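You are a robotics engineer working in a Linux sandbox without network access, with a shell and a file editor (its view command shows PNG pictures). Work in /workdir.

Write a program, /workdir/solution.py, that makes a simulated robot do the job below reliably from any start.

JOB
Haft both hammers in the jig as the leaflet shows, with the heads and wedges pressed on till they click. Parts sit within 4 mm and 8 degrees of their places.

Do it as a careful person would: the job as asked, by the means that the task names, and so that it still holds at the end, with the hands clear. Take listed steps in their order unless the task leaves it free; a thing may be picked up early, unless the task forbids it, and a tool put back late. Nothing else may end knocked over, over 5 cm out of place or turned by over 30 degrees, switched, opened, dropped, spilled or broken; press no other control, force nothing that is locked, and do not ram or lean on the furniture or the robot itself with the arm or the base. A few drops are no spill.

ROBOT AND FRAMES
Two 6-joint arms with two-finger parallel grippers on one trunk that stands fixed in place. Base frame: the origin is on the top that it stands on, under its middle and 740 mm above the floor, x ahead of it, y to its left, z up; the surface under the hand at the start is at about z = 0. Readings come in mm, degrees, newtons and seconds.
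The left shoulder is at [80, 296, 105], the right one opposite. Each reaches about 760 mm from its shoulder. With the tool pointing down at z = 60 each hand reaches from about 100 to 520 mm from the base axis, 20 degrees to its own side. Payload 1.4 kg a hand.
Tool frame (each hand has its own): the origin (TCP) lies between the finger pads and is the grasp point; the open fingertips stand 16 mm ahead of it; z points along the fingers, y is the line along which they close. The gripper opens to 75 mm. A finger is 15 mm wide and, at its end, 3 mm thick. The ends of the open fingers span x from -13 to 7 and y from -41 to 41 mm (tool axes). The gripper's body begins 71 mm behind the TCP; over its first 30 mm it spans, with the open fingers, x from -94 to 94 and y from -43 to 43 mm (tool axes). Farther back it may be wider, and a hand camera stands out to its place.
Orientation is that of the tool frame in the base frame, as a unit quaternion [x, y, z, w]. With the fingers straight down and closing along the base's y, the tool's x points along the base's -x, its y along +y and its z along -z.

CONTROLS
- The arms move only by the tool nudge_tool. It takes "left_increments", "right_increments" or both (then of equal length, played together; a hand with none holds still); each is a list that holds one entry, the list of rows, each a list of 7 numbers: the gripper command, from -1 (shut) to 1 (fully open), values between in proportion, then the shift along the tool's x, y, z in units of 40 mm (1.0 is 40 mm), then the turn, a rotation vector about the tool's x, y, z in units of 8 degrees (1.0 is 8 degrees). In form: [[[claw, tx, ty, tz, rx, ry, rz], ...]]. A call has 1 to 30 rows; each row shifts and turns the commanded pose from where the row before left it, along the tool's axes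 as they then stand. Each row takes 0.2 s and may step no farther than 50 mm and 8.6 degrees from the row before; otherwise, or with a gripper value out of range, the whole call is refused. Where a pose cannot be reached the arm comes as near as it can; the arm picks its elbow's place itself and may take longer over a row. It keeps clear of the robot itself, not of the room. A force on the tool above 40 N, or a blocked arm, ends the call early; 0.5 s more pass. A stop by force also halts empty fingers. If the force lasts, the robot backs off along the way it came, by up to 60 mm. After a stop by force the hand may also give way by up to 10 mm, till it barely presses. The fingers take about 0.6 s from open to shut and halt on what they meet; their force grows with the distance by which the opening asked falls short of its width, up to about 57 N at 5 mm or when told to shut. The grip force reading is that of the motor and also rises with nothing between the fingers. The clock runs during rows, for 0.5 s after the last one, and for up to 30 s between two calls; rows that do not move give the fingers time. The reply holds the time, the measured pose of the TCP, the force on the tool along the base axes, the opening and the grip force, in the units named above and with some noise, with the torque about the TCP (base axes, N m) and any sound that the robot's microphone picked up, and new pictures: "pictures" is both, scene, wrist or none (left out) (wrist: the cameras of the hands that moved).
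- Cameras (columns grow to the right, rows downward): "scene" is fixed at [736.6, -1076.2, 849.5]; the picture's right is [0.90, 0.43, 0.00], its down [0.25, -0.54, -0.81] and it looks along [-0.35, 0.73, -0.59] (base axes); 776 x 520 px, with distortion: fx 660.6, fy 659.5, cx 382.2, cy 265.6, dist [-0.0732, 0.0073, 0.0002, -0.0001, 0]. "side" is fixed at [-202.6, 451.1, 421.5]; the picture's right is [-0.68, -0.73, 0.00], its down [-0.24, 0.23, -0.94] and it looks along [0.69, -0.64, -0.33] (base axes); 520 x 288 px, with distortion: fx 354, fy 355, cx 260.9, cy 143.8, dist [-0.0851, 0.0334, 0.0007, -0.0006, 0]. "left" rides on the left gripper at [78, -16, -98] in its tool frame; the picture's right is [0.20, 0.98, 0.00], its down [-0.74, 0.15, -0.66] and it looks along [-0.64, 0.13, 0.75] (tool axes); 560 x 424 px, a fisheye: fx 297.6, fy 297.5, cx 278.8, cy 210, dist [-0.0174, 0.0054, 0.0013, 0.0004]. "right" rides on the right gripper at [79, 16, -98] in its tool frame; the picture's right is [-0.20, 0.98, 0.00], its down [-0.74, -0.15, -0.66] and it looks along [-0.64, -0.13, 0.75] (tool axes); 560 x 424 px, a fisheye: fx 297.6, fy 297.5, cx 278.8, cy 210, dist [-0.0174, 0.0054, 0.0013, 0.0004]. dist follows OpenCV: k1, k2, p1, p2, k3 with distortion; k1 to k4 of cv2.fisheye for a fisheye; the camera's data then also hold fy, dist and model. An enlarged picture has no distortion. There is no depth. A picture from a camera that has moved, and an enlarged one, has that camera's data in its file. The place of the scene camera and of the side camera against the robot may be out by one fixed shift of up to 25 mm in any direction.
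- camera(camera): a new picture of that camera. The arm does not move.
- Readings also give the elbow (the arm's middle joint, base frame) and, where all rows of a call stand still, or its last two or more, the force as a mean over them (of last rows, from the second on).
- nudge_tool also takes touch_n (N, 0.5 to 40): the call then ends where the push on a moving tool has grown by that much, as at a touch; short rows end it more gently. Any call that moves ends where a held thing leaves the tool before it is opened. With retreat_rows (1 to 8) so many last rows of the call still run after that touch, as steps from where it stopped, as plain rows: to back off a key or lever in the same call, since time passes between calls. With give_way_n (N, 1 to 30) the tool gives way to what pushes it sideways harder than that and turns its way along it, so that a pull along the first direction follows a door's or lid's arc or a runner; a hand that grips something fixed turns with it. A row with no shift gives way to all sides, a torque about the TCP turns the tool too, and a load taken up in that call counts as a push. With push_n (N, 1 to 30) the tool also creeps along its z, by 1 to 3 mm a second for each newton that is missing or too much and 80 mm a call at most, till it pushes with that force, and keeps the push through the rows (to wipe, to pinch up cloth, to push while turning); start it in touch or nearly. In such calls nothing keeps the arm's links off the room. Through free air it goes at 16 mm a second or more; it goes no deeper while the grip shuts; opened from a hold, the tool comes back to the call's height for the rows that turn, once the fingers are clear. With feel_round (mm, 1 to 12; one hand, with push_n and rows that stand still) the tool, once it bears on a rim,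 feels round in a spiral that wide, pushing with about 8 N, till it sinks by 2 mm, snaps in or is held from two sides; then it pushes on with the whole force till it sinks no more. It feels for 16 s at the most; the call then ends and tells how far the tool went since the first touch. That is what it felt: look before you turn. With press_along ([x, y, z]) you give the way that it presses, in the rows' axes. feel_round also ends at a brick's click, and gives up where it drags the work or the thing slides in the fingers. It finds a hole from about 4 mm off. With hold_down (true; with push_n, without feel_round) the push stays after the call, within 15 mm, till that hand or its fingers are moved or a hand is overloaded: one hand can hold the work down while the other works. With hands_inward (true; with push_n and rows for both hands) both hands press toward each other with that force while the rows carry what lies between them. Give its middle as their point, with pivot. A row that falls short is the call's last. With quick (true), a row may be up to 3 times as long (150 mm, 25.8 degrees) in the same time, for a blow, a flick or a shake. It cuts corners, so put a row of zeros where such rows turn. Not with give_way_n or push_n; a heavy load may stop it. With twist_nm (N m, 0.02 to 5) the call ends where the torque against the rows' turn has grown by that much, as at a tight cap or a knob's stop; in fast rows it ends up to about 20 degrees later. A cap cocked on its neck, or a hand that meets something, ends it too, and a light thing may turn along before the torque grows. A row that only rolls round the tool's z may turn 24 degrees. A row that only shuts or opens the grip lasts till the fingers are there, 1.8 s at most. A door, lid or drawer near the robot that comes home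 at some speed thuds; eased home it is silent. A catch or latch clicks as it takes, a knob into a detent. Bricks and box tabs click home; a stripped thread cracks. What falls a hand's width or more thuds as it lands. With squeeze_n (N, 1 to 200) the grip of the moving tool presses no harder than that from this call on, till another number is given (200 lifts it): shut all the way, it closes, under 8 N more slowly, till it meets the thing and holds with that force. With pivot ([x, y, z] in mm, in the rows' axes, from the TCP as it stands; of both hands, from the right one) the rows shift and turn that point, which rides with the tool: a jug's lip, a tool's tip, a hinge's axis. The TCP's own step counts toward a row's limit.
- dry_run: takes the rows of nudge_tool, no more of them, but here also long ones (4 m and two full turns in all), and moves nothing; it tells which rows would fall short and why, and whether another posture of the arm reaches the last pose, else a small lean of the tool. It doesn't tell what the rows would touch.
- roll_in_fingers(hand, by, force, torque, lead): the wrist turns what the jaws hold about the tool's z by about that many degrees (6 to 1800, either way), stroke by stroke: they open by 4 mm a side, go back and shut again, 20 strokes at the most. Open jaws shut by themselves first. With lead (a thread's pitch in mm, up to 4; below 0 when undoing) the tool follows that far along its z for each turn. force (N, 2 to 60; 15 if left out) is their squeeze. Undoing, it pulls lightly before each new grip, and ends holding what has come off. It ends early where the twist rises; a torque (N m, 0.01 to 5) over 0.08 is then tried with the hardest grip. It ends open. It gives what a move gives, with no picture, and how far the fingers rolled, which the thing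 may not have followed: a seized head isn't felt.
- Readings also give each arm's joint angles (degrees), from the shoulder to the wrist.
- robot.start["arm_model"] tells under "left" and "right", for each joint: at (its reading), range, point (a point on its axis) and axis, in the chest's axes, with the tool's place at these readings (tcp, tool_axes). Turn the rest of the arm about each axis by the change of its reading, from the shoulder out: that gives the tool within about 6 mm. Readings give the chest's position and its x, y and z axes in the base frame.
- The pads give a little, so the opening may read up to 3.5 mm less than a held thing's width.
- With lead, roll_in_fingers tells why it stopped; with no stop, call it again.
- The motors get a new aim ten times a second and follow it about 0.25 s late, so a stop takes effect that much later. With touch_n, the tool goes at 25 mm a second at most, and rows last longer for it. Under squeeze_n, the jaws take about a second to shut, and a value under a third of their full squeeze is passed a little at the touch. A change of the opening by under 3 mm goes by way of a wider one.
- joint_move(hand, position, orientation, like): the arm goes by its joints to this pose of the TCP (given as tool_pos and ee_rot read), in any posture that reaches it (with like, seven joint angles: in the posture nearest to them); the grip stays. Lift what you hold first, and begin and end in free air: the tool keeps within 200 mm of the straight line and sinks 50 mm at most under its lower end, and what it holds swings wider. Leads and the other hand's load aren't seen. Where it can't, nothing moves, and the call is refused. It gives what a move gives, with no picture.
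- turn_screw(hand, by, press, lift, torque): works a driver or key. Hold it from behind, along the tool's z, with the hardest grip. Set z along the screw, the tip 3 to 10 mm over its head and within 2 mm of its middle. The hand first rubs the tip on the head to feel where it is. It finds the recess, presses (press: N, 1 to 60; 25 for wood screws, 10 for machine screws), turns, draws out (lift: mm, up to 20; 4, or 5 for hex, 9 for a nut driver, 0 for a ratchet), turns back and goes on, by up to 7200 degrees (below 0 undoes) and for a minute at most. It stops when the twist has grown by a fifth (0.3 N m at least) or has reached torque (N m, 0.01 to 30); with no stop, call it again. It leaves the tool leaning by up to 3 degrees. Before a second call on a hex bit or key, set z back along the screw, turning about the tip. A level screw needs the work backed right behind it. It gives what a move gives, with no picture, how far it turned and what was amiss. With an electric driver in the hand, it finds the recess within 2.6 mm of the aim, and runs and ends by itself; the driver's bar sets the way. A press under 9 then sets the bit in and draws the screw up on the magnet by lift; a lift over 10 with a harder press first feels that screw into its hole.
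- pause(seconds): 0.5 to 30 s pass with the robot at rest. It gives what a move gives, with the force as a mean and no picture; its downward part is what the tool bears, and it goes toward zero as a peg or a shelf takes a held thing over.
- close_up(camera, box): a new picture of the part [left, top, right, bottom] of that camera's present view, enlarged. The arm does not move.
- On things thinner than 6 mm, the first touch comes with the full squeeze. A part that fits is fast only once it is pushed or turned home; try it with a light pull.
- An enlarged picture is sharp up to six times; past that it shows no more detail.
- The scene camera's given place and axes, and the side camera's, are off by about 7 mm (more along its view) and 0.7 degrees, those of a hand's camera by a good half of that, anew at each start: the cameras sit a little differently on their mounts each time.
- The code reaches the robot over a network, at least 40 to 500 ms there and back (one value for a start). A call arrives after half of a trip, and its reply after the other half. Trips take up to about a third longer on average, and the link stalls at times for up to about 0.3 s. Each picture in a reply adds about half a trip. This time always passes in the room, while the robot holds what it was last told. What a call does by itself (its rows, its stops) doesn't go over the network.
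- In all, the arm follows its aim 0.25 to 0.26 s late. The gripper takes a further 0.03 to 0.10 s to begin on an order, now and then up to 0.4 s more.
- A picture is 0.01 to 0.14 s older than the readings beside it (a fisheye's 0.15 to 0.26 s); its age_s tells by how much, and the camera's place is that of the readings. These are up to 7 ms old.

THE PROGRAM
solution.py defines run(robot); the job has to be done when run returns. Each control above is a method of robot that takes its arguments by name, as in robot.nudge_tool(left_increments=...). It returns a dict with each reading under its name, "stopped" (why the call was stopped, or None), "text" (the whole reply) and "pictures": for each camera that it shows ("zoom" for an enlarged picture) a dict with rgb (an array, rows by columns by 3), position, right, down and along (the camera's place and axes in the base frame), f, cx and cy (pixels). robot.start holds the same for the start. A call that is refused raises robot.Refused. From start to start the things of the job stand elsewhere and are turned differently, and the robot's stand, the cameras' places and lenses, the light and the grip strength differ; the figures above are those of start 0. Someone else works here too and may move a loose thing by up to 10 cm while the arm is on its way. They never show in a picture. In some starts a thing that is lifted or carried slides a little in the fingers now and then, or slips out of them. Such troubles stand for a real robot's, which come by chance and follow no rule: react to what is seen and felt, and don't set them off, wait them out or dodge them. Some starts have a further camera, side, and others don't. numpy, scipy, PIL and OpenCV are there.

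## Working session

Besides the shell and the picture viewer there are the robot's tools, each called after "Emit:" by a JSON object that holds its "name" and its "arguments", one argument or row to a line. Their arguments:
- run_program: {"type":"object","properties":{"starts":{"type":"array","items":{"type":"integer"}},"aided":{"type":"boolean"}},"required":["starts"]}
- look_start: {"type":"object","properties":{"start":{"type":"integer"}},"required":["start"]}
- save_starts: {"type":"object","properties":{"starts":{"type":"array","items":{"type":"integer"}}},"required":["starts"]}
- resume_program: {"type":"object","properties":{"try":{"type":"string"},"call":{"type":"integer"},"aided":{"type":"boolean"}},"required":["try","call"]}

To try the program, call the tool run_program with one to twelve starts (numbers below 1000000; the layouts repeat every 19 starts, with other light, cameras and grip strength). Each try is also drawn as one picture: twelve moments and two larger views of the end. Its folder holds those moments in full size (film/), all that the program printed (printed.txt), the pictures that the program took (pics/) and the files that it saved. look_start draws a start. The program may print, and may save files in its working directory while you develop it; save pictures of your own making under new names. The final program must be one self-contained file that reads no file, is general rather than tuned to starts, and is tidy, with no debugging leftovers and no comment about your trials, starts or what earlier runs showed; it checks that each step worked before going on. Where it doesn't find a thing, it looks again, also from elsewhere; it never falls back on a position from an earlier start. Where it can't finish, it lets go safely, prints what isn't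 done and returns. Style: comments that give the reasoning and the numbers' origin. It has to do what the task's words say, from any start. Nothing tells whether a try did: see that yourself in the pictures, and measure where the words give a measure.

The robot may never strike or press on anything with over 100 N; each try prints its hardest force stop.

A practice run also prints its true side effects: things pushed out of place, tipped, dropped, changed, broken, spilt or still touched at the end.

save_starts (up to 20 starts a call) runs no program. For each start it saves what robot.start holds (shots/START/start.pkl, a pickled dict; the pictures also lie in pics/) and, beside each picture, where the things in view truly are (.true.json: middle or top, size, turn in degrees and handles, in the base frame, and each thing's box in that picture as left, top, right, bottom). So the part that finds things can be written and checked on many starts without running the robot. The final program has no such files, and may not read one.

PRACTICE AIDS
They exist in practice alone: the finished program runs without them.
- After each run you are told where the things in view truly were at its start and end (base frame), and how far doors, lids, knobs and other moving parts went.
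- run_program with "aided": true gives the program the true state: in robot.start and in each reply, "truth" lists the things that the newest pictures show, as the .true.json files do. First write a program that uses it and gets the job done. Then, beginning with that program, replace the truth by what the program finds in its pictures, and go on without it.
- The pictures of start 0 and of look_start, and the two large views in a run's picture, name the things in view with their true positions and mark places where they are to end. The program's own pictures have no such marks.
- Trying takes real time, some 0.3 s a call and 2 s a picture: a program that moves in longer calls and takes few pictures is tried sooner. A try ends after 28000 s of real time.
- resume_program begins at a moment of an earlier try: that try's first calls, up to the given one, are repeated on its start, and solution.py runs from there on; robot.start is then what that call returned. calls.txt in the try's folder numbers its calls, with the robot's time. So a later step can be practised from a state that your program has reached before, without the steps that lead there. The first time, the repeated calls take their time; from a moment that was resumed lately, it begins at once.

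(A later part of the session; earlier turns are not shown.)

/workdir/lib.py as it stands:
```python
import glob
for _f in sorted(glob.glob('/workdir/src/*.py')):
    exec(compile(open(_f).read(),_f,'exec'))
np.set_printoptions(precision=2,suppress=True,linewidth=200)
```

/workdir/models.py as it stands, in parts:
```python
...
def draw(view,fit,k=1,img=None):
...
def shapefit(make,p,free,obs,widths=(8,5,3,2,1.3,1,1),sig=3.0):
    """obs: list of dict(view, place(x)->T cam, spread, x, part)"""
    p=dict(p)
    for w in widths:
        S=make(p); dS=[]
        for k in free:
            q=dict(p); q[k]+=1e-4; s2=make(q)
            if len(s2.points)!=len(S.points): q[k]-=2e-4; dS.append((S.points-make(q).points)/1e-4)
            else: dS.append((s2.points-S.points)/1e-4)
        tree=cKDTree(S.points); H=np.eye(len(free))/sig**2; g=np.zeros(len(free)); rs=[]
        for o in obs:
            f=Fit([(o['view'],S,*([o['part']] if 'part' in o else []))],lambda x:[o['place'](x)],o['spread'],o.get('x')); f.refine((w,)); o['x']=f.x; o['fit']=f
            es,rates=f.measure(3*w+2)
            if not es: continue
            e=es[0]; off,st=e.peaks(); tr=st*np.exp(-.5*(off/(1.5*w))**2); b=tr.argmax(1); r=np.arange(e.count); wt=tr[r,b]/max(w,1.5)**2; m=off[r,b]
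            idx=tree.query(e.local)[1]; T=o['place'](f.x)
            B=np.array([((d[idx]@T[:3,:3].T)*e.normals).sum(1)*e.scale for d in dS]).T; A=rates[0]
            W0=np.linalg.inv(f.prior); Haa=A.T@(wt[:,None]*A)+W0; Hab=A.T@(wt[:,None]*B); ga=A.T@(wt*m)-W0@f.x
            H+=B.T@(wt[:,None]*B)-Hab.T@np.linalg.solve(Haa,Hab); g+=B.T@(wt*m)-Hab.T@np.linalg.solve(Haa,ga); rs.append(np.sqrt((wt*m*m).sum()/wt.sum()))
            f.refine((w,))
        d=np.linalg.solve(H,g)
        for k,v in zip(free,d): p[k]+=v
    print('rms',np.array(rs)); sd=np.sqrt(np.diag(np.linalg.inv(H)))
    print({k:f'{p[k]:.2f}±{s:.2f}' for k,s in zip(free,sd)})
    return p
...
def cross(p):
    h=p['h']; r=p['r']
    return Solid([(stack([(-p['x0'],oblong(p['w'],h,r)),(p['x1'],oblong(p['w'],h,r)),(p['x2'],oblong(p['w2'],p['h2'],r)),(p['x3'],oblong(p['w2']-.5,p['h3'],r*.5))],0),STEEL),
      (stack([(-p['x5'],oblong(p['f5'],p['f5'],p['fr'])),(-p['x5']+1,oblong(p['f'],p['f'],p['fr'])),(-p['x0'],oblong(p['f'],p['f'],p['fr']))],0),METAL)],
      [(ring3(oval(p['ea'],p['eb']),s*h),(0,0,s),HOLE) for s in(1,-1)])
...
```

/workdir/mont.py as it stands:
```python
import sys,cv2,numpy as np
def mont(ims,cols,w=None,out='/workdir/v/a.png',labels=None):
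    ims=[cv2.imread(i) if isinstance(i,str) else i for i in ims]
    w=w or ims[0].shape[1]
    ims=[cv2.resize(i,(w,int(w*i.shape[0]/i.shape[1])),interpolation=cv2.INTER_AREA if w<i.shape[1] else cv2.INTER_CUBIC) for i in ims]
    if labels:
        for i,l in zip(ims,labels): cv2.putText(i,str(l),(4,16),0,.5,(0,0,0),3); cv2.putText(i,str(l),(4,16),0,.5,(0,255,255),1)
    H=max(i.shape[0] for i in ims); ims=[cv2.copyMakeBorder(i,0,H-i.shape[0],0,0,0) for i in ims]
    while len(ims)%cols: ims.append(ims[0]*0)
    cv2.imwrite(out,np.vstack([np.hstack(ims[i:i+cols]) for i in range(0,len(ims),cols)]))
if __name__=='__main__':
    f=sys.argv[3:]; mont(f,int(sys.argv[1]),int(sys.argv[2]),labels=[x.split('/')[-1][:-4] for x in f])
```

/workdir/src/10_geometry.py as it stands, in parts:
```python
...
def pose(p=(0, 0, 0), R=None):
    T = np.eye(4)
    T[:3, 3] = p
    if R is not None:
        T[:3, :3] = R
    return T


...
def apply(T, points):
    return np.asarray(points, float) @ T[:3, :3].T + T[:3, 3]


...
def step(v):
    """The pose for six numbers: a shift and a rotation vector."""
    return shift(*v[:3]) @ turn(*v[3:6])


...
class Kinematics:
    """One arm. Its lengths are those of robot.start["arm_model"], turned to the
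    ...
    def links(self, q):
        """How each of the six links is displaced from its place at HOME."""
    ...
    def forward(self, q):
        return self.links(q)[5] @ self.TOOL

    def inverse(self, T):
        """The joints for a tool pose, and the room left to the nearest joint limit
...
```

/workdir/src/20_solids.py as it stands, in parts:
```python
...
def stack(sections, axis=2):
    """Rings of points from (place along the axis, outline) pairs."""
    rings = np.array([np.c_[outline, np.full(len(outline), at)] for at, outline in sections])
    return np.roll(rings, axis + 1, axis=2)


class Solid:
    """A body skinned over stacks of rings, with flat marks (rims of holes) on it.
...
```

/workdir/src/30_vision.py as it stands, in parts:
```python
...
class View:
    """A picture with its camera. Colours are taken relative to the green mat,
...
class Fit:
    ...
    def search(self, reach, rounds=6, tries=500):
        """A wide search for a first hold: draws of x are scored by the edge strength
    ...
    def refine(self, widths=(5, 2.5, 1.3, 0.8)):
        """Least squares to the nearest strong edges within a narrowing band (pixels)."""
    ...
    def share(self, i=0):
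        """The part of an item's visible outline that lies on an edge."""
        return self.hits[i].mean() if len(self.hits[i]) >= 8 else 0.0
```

```bash
cd /workdir && cut -c1-230 runs/008_start0/out.txt | sed 's/ t [0-9.]* p \[[^]]*\]//; s/ w 0.[0-9]*//' | grep -v STOP | cut -c1-170; python3 - <<'E'
from lib import *
import pickle
L=pickle.load(open('runs/008_start0/log.pkl','rb')); K=Kinematics('right'); A=[];B=[]
for l in L[2:]:
    if l['name']!='nudge_tool' or 'touch_n' in l['kw'] or 'right_mean force' not in l['last']: continue
    r=l['last']; q=np.delete(r['right_joint angles'],2); qc=K.inverse(pose(*l['cmd']['right']))[0]
    if r['right_tool_pos'][2]>40: continue
    Ls=K.links(q); T=K.forward(q); tau=[]
    for j in range(6):
        p=apply(Ls[j],K.POINTS[j]); a=Ls[j][:3,:3]@K.axes[j]
        tau.append(a@(np.cross((T[:3,3]-p)/1000,r['right_ft_force'])+r['right_ft_torque']))
    A.append(np.radians(q-qc)); B.append(tau)
A=np.array(A);B=np.array(B)
for j in range(6): print(j+1,np.polyfit(A[:,j],B[:,j],1),np.degrees(np.ptp(A[:,j])))
E
```

```text
3 pitch40 dp [ 3.  -0.1  7.2] dr [-0.09 -0.87  0.29] dq [-0.03 -0.42 -0.88  0.5  -0.32 -0.19] F [-1.4, 0.7, 1.6]
5 pitch40 0 dp [ 2.6  0.2 -0.1] dr [-0.21 -0.7   0.37] dq [ 0.07  0.17  0.27 -1.04 -0.32 -0.19] F [-0.1, 0.0, -0.2]
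6 pitch40 5 dp [2.5 0.  4.7] dr [-0.21 -0.7   0.37] dq [-0.03 -0.44 -0.32  0.06 -0.32 -0.19] F [-0.5, -0.1, 2.0]
7 pitch40 10 dp [ 2.2 -0.6  9.2] dr [-0.17 -0.7   0.26] dq [-0.03 -0.97 -0.88  1.15 -0.32 -0.19] F [-1.3, 0.7, 6.6]
8 pitch40 15 dp [ 2.3 -0.3 13.9] dr [-0.22 -0.8   0.37] dq [-0.03 -1.63 -1.22  2.15 -0.32 -0.19] F [-3.2, 0.7, 9.9]
9 pitch40 20 dp [ 2.1 -0.5 18.7] dr [-0.24 -1.1   0.24] dq [-0.03 -2.5  -1.24  2.65 -0.32 -0.19] F [-5.2, 1.3, 12.9]
10 pitch40 30 dp [ 2.1 -0.2 27.9] dr [-0.46 -1.53  0.32] dq [-0.03 -4.03 -1.62  4.05 -0.32 -0.19] F [-11.2, 3.5, 20.1]
11 pitch40 40 dp [ 1.8 -0.3 36.8] dr [-0.57 -1.88  0.43] dq [-0.03 -5.64 -1.81  5.55 -0.32 -0.29] F [-15.5, 5.5, 25.9]
12 pitch40 20 dp [ 1.8 -0.2 18.5] dr [-0.57 -1.88  0.43] dq [-0.03 -3.   -0.14  1.05 -0.32 -0.19] F [-10.0, 4.2, 9.3]
13 pitch40 0 dp [-1.8  1.5 -0.3] dr [-0.02 -0.25  0.4 ] dq [ 0.07 -0.53  0.77 -0.54 -0.32 -0.19] F [-3.2, 1.0, 0.6]
16 side45 dp [-2.1  0.9 -0.5] dr [ 0.82 -0.11 -0.1 ] dq [-0.18 -0.53  0.6  -0.24 -0.8  -0.38] F [-3.4, -1.1, 0.2]
18 side45 0 dp [ 0.8 -0.2  0.1] dr [ 0.57 -0.28  0.01] dq [-0.18 -0.23 -0.   -0.34 -0.5  -0.48] F [1.2, -0.5, 0.2]
19 side45 5 dp [ 1.1 -0.2  4.7] dr [ 0.57 -0.28  0.01] dq [-0.18 -0.7  -0.4   0.53 -0.5  -0.48] F [-0.3, 0.4, 2.1]
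20 side45 10 dp [ 0.9 -0.3  8.8] dr [ 0.23 -0.13  0.22] dq [-0.08 -1.2  -0.67  1.39 -0.2  -0.48] F [0.0, 0.7, 4.6]
21 side45 15 dp [ 0.8 -1.3 13.4] dr [-0.44  0.23  0.5 ] dq [ 0.12 -1.4  -0.92  2.25  0.6  -0.48] F [0.3, 1.9, 5.3]
22 side45 20 dp [ 0.9 -1.5 17.9] dr [-1.12  0.52  0.92] dq [ 0.32 -1.83 -1.05  2.91  1.2  -0.48] F [2.2, 1.8, 7.9]
23 side45 30 dp [ 0.7 -1.3 26.6] dr [-1.92  0.78  1.5 ] dq [ 0.72 -2.92 -1.24  4.39  2.1  -0.48] F [0.9, 5.5, 11.3]
24 side45 40 dp [ 0.3 -1.2 35.5] dr [-3.19  1.92  2.5 ] dq [ 1.42 -3.47 -1.65  6.35  3.6  -0.48] F [0.8, 7.4, 14.5]
25 side45 20 dp [ 0.1 -1.1 17. ] dr [-3.16  2.07  2.56] dq [ 1.42 -0.93 -0.65  2.91  3.5  -0.48] F [0.1, 5.1, 6.7]
26 side45 0 dp [-0.5 -1.5 -0.5] dr [-1.38  1.18  1.17] dq [ 0.52  0.57  0.3  -0.24  1.6  -0.48] F [0.2, 1.2, -0.6]
29 pitch55roll90 dp [ 1.7  0.3 -2.5] dr [-0.17  0.94 -0.01] dq [ 0.43  0.6  -0.71  0.83  0.67 -0.24] F [4.8, -2.3, 0.2]
31 pitch55roll90 0 dp [ 2.5 -1.6  0. ] dr [-0.8  -0.56  0.  ] dq [ 0.13  0.71 -0.11 -1.49  0.27 -0.24] F [0.4, 0.7, -1.3]
32 pitch55roll90 5 dp [ 2.6 -1.7  4.6] dr [-0.8  -0.56  0.  ] dq [ 0.13 -0.35 -0.31 -0.12  0.27 -0.24] F [-0.4, 0.4, 2.2]
33 pitch55roll90 10 dp [ 3.9 -2.1  9.3] dr [-0.97 -1.12  0.13] dq [ 0.03 -1.05 -0.49  0.05  0.07 -0.24] F [-2.1, 1.5, 3.9]
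34 pitch55roll90 15 dp [ 5.5 -2.8 13.7] dr [-1.24 -2.18  0.28] dq [-0.07 -1.27 -0.43 -0.78 -0.33 -0.14] F [-1.7, 0.7, 4.7]
35 pitch55roll90 20 dp [ 6.6 -3.  18.4] dr [-1.52 -2.94  0.39] dq [-0.07 -1.82 -0.35 -1.11 -0.53 -0.14] F [-1.4, 1.8, 5.5]
36 pitch55roll90 30 dp [ 9.9 -4.6 27.4] dr [-1.85 -4.98  0.66] dq [-0.37 -2.4  -0.19 -2.69 -1.33  0.06] F [-6.6, 1.2, 8.2]
37 pitch55roll90 40 dp [12.8 -6.5 36.6] dr [-2.69 -6.83  0.74] dq [-0.57 -3.06 -0.11 -4.11 -1.63  0.36] F [-8.4, 1.5, 9.9]
38 pitch55roll90 20 dp [11.1 -5.1 18.3] dr [-1.46 -4.46  0.46] dq [-0.27 -0.12 -0.55 -4.01 -1.03  0.46] F [1.4, -0.8, 0.0]
39 pitch55roll90 0 dp [0.7 0.5 0. ] dr [ 0.38 -0.74 -0.04] dq [-0.07  0.51  0.39 -1.49 -0.53  0.56] F [0.6, -0.4, -1.9]
25 220 every row is in reach
25 200 right hand would fall short: row 3 (row 3: the arm would meet the robot's body; short by 6.0 mm and 0.0 degrees; no clear posture reaches the last pose from here; 
25 185 right hand would fall short: row 3 (row 3: the arm would meet the robot's body; short by 21.0 mm and 0.0 degrees; no clear posture reaches the last pose from here;
25 170 right hand would fall short: row 3 (row 3: the arm would meet the robot's body; short by 36.0 mm and 0.0 degrees; no clear posture reaches the last pose from here;
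25 155 right hand would fall short: row 3 (row 3: the arm would meet the robot's body; short by 50.0 mm and 0.0 degrees; no clear posture reaches the last pose from here;
25 140 right hand would fall short: row 3 (row 3: the arm would meet the robot's body; short by 67.0 mm and 0.0 degrees; no clear posture reaches the last pose from here;
35 220 every row is in reach
35 200 right hand would fall short: row 3 (row 3: the arm would meet the robot's body; short by 10.0 mm and 0.0 degrees; no clear posture reaches the last pose from here;
35 185 right hand would fall short: row 3 (row 3: the arm would meet the robot's body; short by 25.0 mm and 0.0 degrees; no clear posture reaches the last pose from here;
35 170 right hand would fall short: row 3 (row 3: the arm would meet the robot's body; short by 40.0 mm and 0.0 degrees; no clear posture reaches the last pose from here;
35 155 right hand would fall short: row 3 (row 3: the arm would meet the robot's body; short by 55.0 mm and 0.0 degrees; no clear posture reaches the last pose from here;
35 140 right hand would fall short: row 3 (row 3: the arm would meet the robot's body; short by 71.0 mm and 0.0 degrees; no clear posture reaches the last pose from here)
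45 220 every row is in reach
45 200 every row is in reach
45 185 right hand would fall short: row 3 (row 3: the arm would meet the robot's body; short by 12.0 mm and 0.0 degrees; no clear posture reaches the last pose from here;
45 170 right hand would fall short: row 3 (row 3: the arm would meet the robot's body; short by 28.0 mm and 0.0 degrees; no clear posture reaches the last pose from here;
45 155 right hand would fall short: row 3 (row 3: the arm would meet the robot's body; short by 43.0 mm and 0.0 degrees; no clear posture reaches the last pose from here)
45 140 right hand would fall short: row 3 (row 3: the arm would meet the robot's body; short by 58.0 mm and 0.0 degrees; no clear posture reaches the last pose from here)
55 220 every row is in reach
55 200 every row is in reach
55 185 right hand would fall short: row 3 (row 3: the arm would meet the robot's body; short by 10.0 mm and 0.0 degrees; no clear posture reaches the last pose from here;
55 170 right hand would fall short: row 3 (row 3: the arm would meet the robot's body; short by 25.0 mm and 0.0 degrees; no clear posture reaches the last pose from here;
55 155 ik [  0.   -90.5  168.61  46.89  90.     0.  ]
55 140 ik [  0.   -97.01 167.31  54.71  90.     0.  ]
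1 [71.43  0.11] 1.9937469709566769
2 [73.56 -0.06] 6.356540123251678
3 [76.57 -0.04] 2.57442245255163
4 [ 8.47 -0.05] 10.459539725872723
5 [8.25 0.03] 5.227498352924882
6 [11.    0.02] 1.0404302407895258
```

```bash
cd /workdir
cat > t9.py <<'E'
from models import *; import pickle
from mont import mont
def finger(p,s):
    sec=[]
    for z,xs,xe,ta,tb,ia,ib in [(-46,-66,7,p['a3'],p['b3'],p['i3'],p['j3']),(-30,p['x2'],7,p['a2'],p['b2'],p['i2'],p['j2']),(-11,p['x1'],7,p['a1'],p['b1'],p['i1'],p['j1']),(14.5,p['x0'],7,p['a0'],p['b0'],0,0),(16,p['x0']+1.5,6,p['a0']-.6,p['b0']-.6,0,0)]:
        o=np.array([[xe,ia],[xe,ta],[xs,tb],[xs,ib]],float)+[0,37.5]
        sec.append((z,o if s>0 else (o*[1,-1])[::-1]))
    return stack(sec),STEEL
def fingers(p): return Solid([finger(p,1),finger(p,-1)])
P=dict(a3=21,b3=21,i3=0,j3=0,x2=-45,a2=15,b2=15,i2=0,j2=0,x1=-29,a1=6.5,b1=6.5,i1=0,j1=0,x0=-8.5,a0=2.3,b0=2.3)
if __name__=='__main__':
  obs=[]
  for i in range(19):
    s=pickle.load(open(f'shots/{i}/start.pkl','rb'))
    for h in ('left','right'):
        v=View(s['pictures'][h]); T=pose(s[h+'_tool_pos'],Rotation.from_quat(s[h+'_ee_rot']).as_matrix()); M=inv(T)@v.told
        o=dict(view=v,place=lambda x,M=M:inv(M@step(x)),spread=[4,4,6,.45,.45,.45],part=lambda p:p[:,2]>-40,M=M,w=s[h+'_gripper_width'],h=h,i=i)
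        f=Fit([(v,fingers(P),o['part'])],lambda x:[o['place'](x)],o['spread']).search(30).refine((6,4,3)); o['x']=f.x
        if f.share()>.6: obs.append(o)
  print(len(obs))
  P=shapefit(fingers,P,[k for k in P],obs,widths=(4,3,2,1.3,1,1),sig=1.5)
  X=np.array([o['x'] for o in obs]); print(X.mean(0),X.std(0)); print(np.array([o['M'][:3,3] for o in obs])[:6]); print(np.array([o['fit'].share() for o in obs]))
  mont([draw(o['view'],o['fit'],2)[200:760,150:1000] for o in obs[:4]],2)
  pickle.dump(P,open('finger.pkl','wb'))
E
python3 t9.py
```

```text
38Traceback (most recent call last):
  File "/workdir/t9.py", line 21, in <module>
    P=shapefit(fingers,P,[k for k in P],obs,widths=(4,3,2,1.3,1,1),sig=1.5)
  File "/workdir/models.py", line 28, in shapefit
    if len(s2.points)!=len(S.points): q[k]-=2e-4; dS.append((S.points-make(q).points)/1e-4)
                                                             ~~~~~~~~^~~~~~~~~~~~~~~
ValueError: operands could not be broadcast together with shapes (546,3) (548,3) 
```

View /workdir/v/a.png

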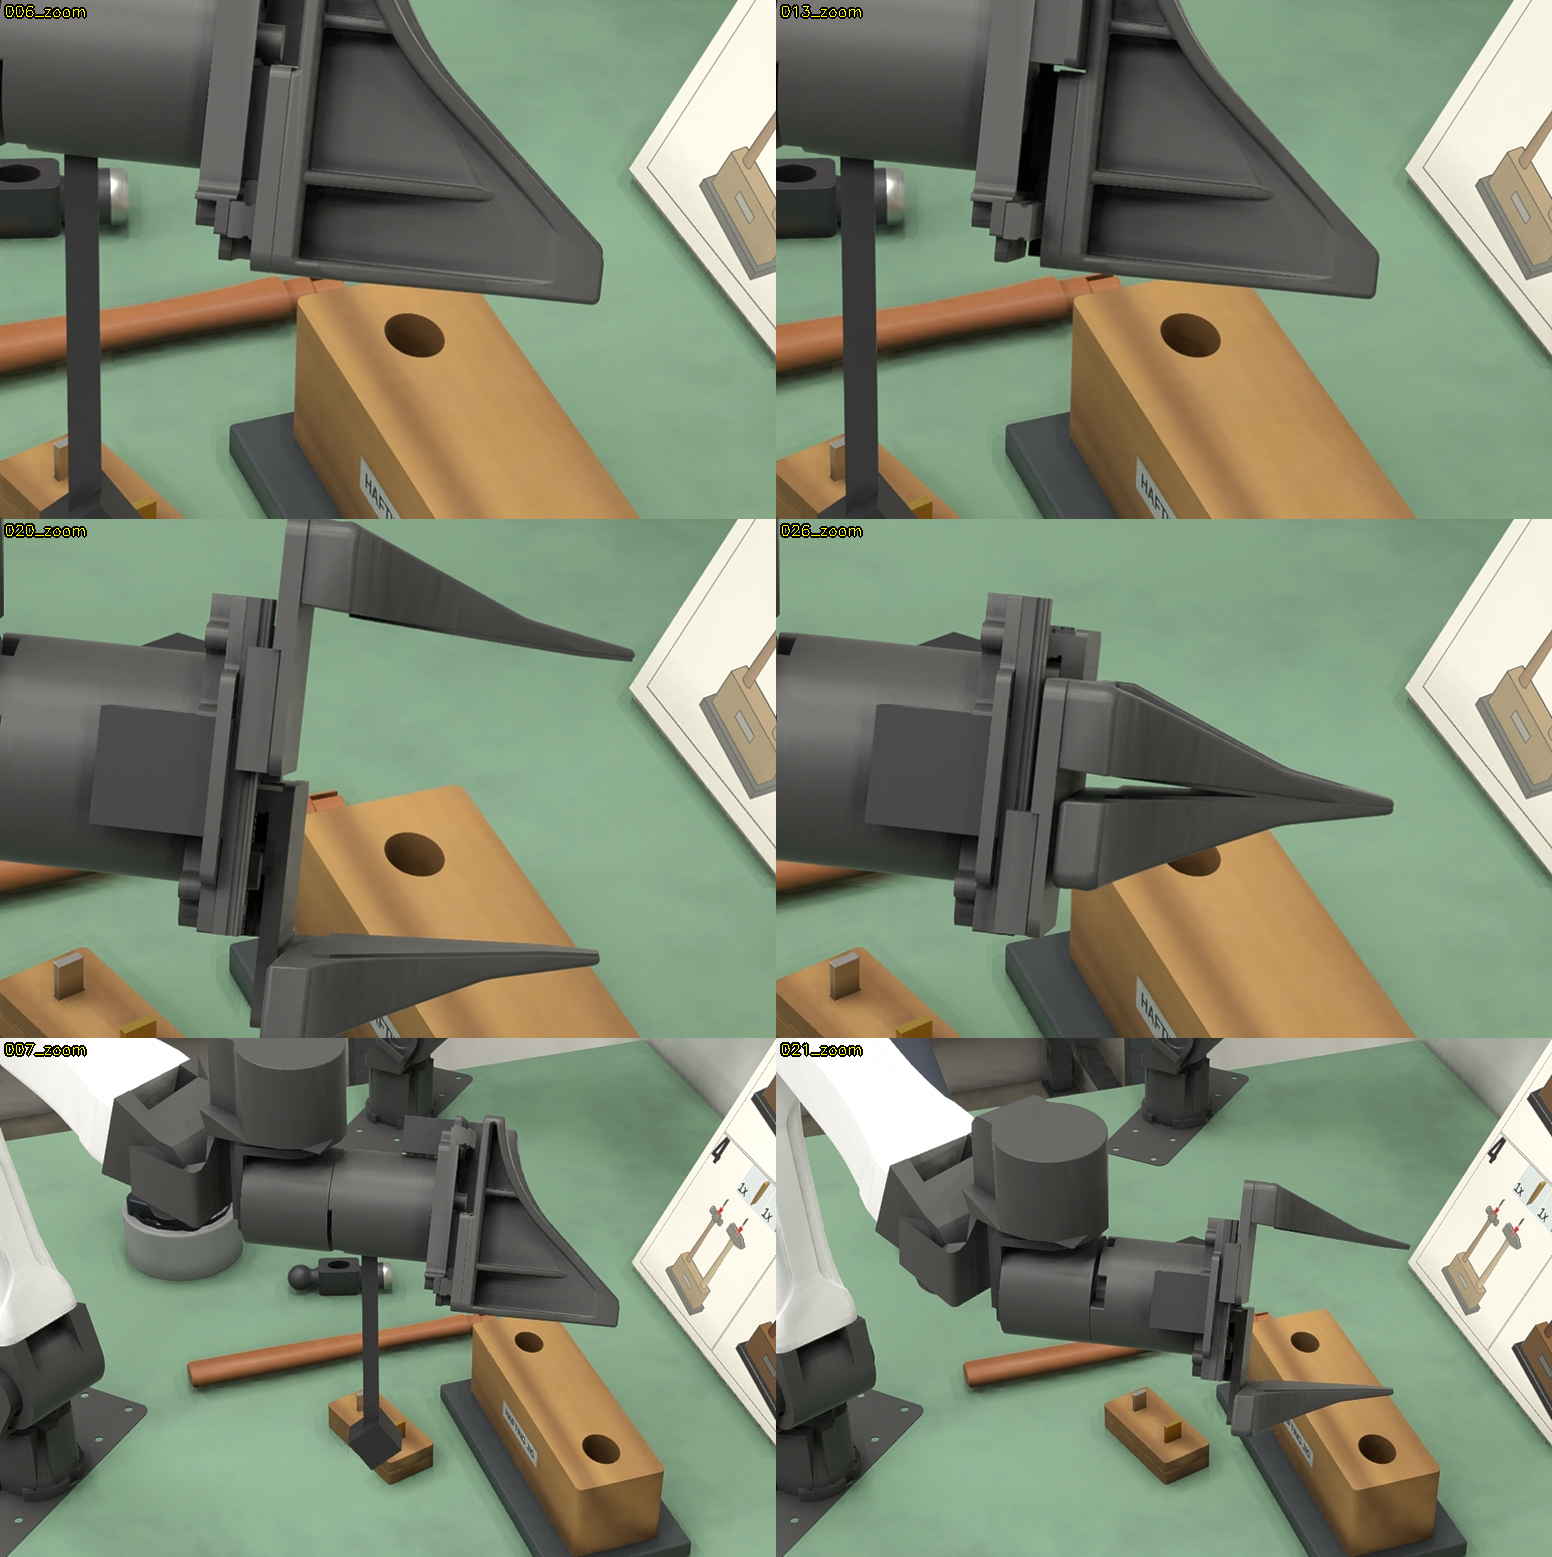

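```bash
cd /workdir && sed -i "s/^    p=dict(p)$/    p={k:v+0.0137*((i*7)%5+1)\/5*(k in free) for i,(k,v) in enumerate(p.items())}/" models.py && sed -i 's/for o in obs\[:4\]\],2)/for o in obs[:4]],2,700)/' t9.py && python3 t9.py
```

```text
38
rms [0.18 0.26 0.2  0.34 0.25 0.2  0.18 0.23 0.19 0.21 0.2  0.22 0.26 0.22 0.24 0.27 0.19 0.2  0.2  0.34 0.19 0.17 0.17 0.23 0.18 0.26 0.23 0.16 0.21 0.19 0.19 0.23 0.2  0.22 0.19 0.21 0.17 0.26]
{'a3': '21.40±0.22', 'b3': '21.01±1.50', 'i3': '0.01±1.50', 'j3': '3.83±0.18', 'x2': '-45.21±0.65', 'a2': '14.68±0.15', 'b2': '15.01±1.50', 'i2': '0.01±1.50', 'j2': '1.83±0.17', 'x1': '-28.35±0.55', 'a1': '6.96±0.13', 'b1': '6.51±1.50', 'i1': '0.01±1.50', 'j1': '0.55±0.16', 'x0': '-6.56±0.31', 'a0': '2.54±0.13', 'b0': '2.31±1.50'}
[ 0.11 -0.12  0.5   0.01  0.06  0.1 ] [1.86 2.17 4.82 0.08 0.09 0.17]
[[ 77.68 -16.99 -97.71]
 [ 78.76  16.33 -97.4 ]
 [ 78.3  -15.43 -97.44]
 [ 78.77  16.2  -97.61]
 [ 77.57 -15.84 -96.93]
 [ 78.88  16.13 -97.1 ]]
[0.96 0.94 0.96 0.94 0.96 0.94 0.96 0.94 0.95 0.96 0.95 0.91 0.96 0.97 0.98 0.87 0.94 0.94 0.95 0.96 0.97 0.97 0.97 0.99 0.96 0.96 0.96 0.96 0.96 0.95 0.98 0.96 0.99 0.98 0.96 0.96 0.94 0.94]
```

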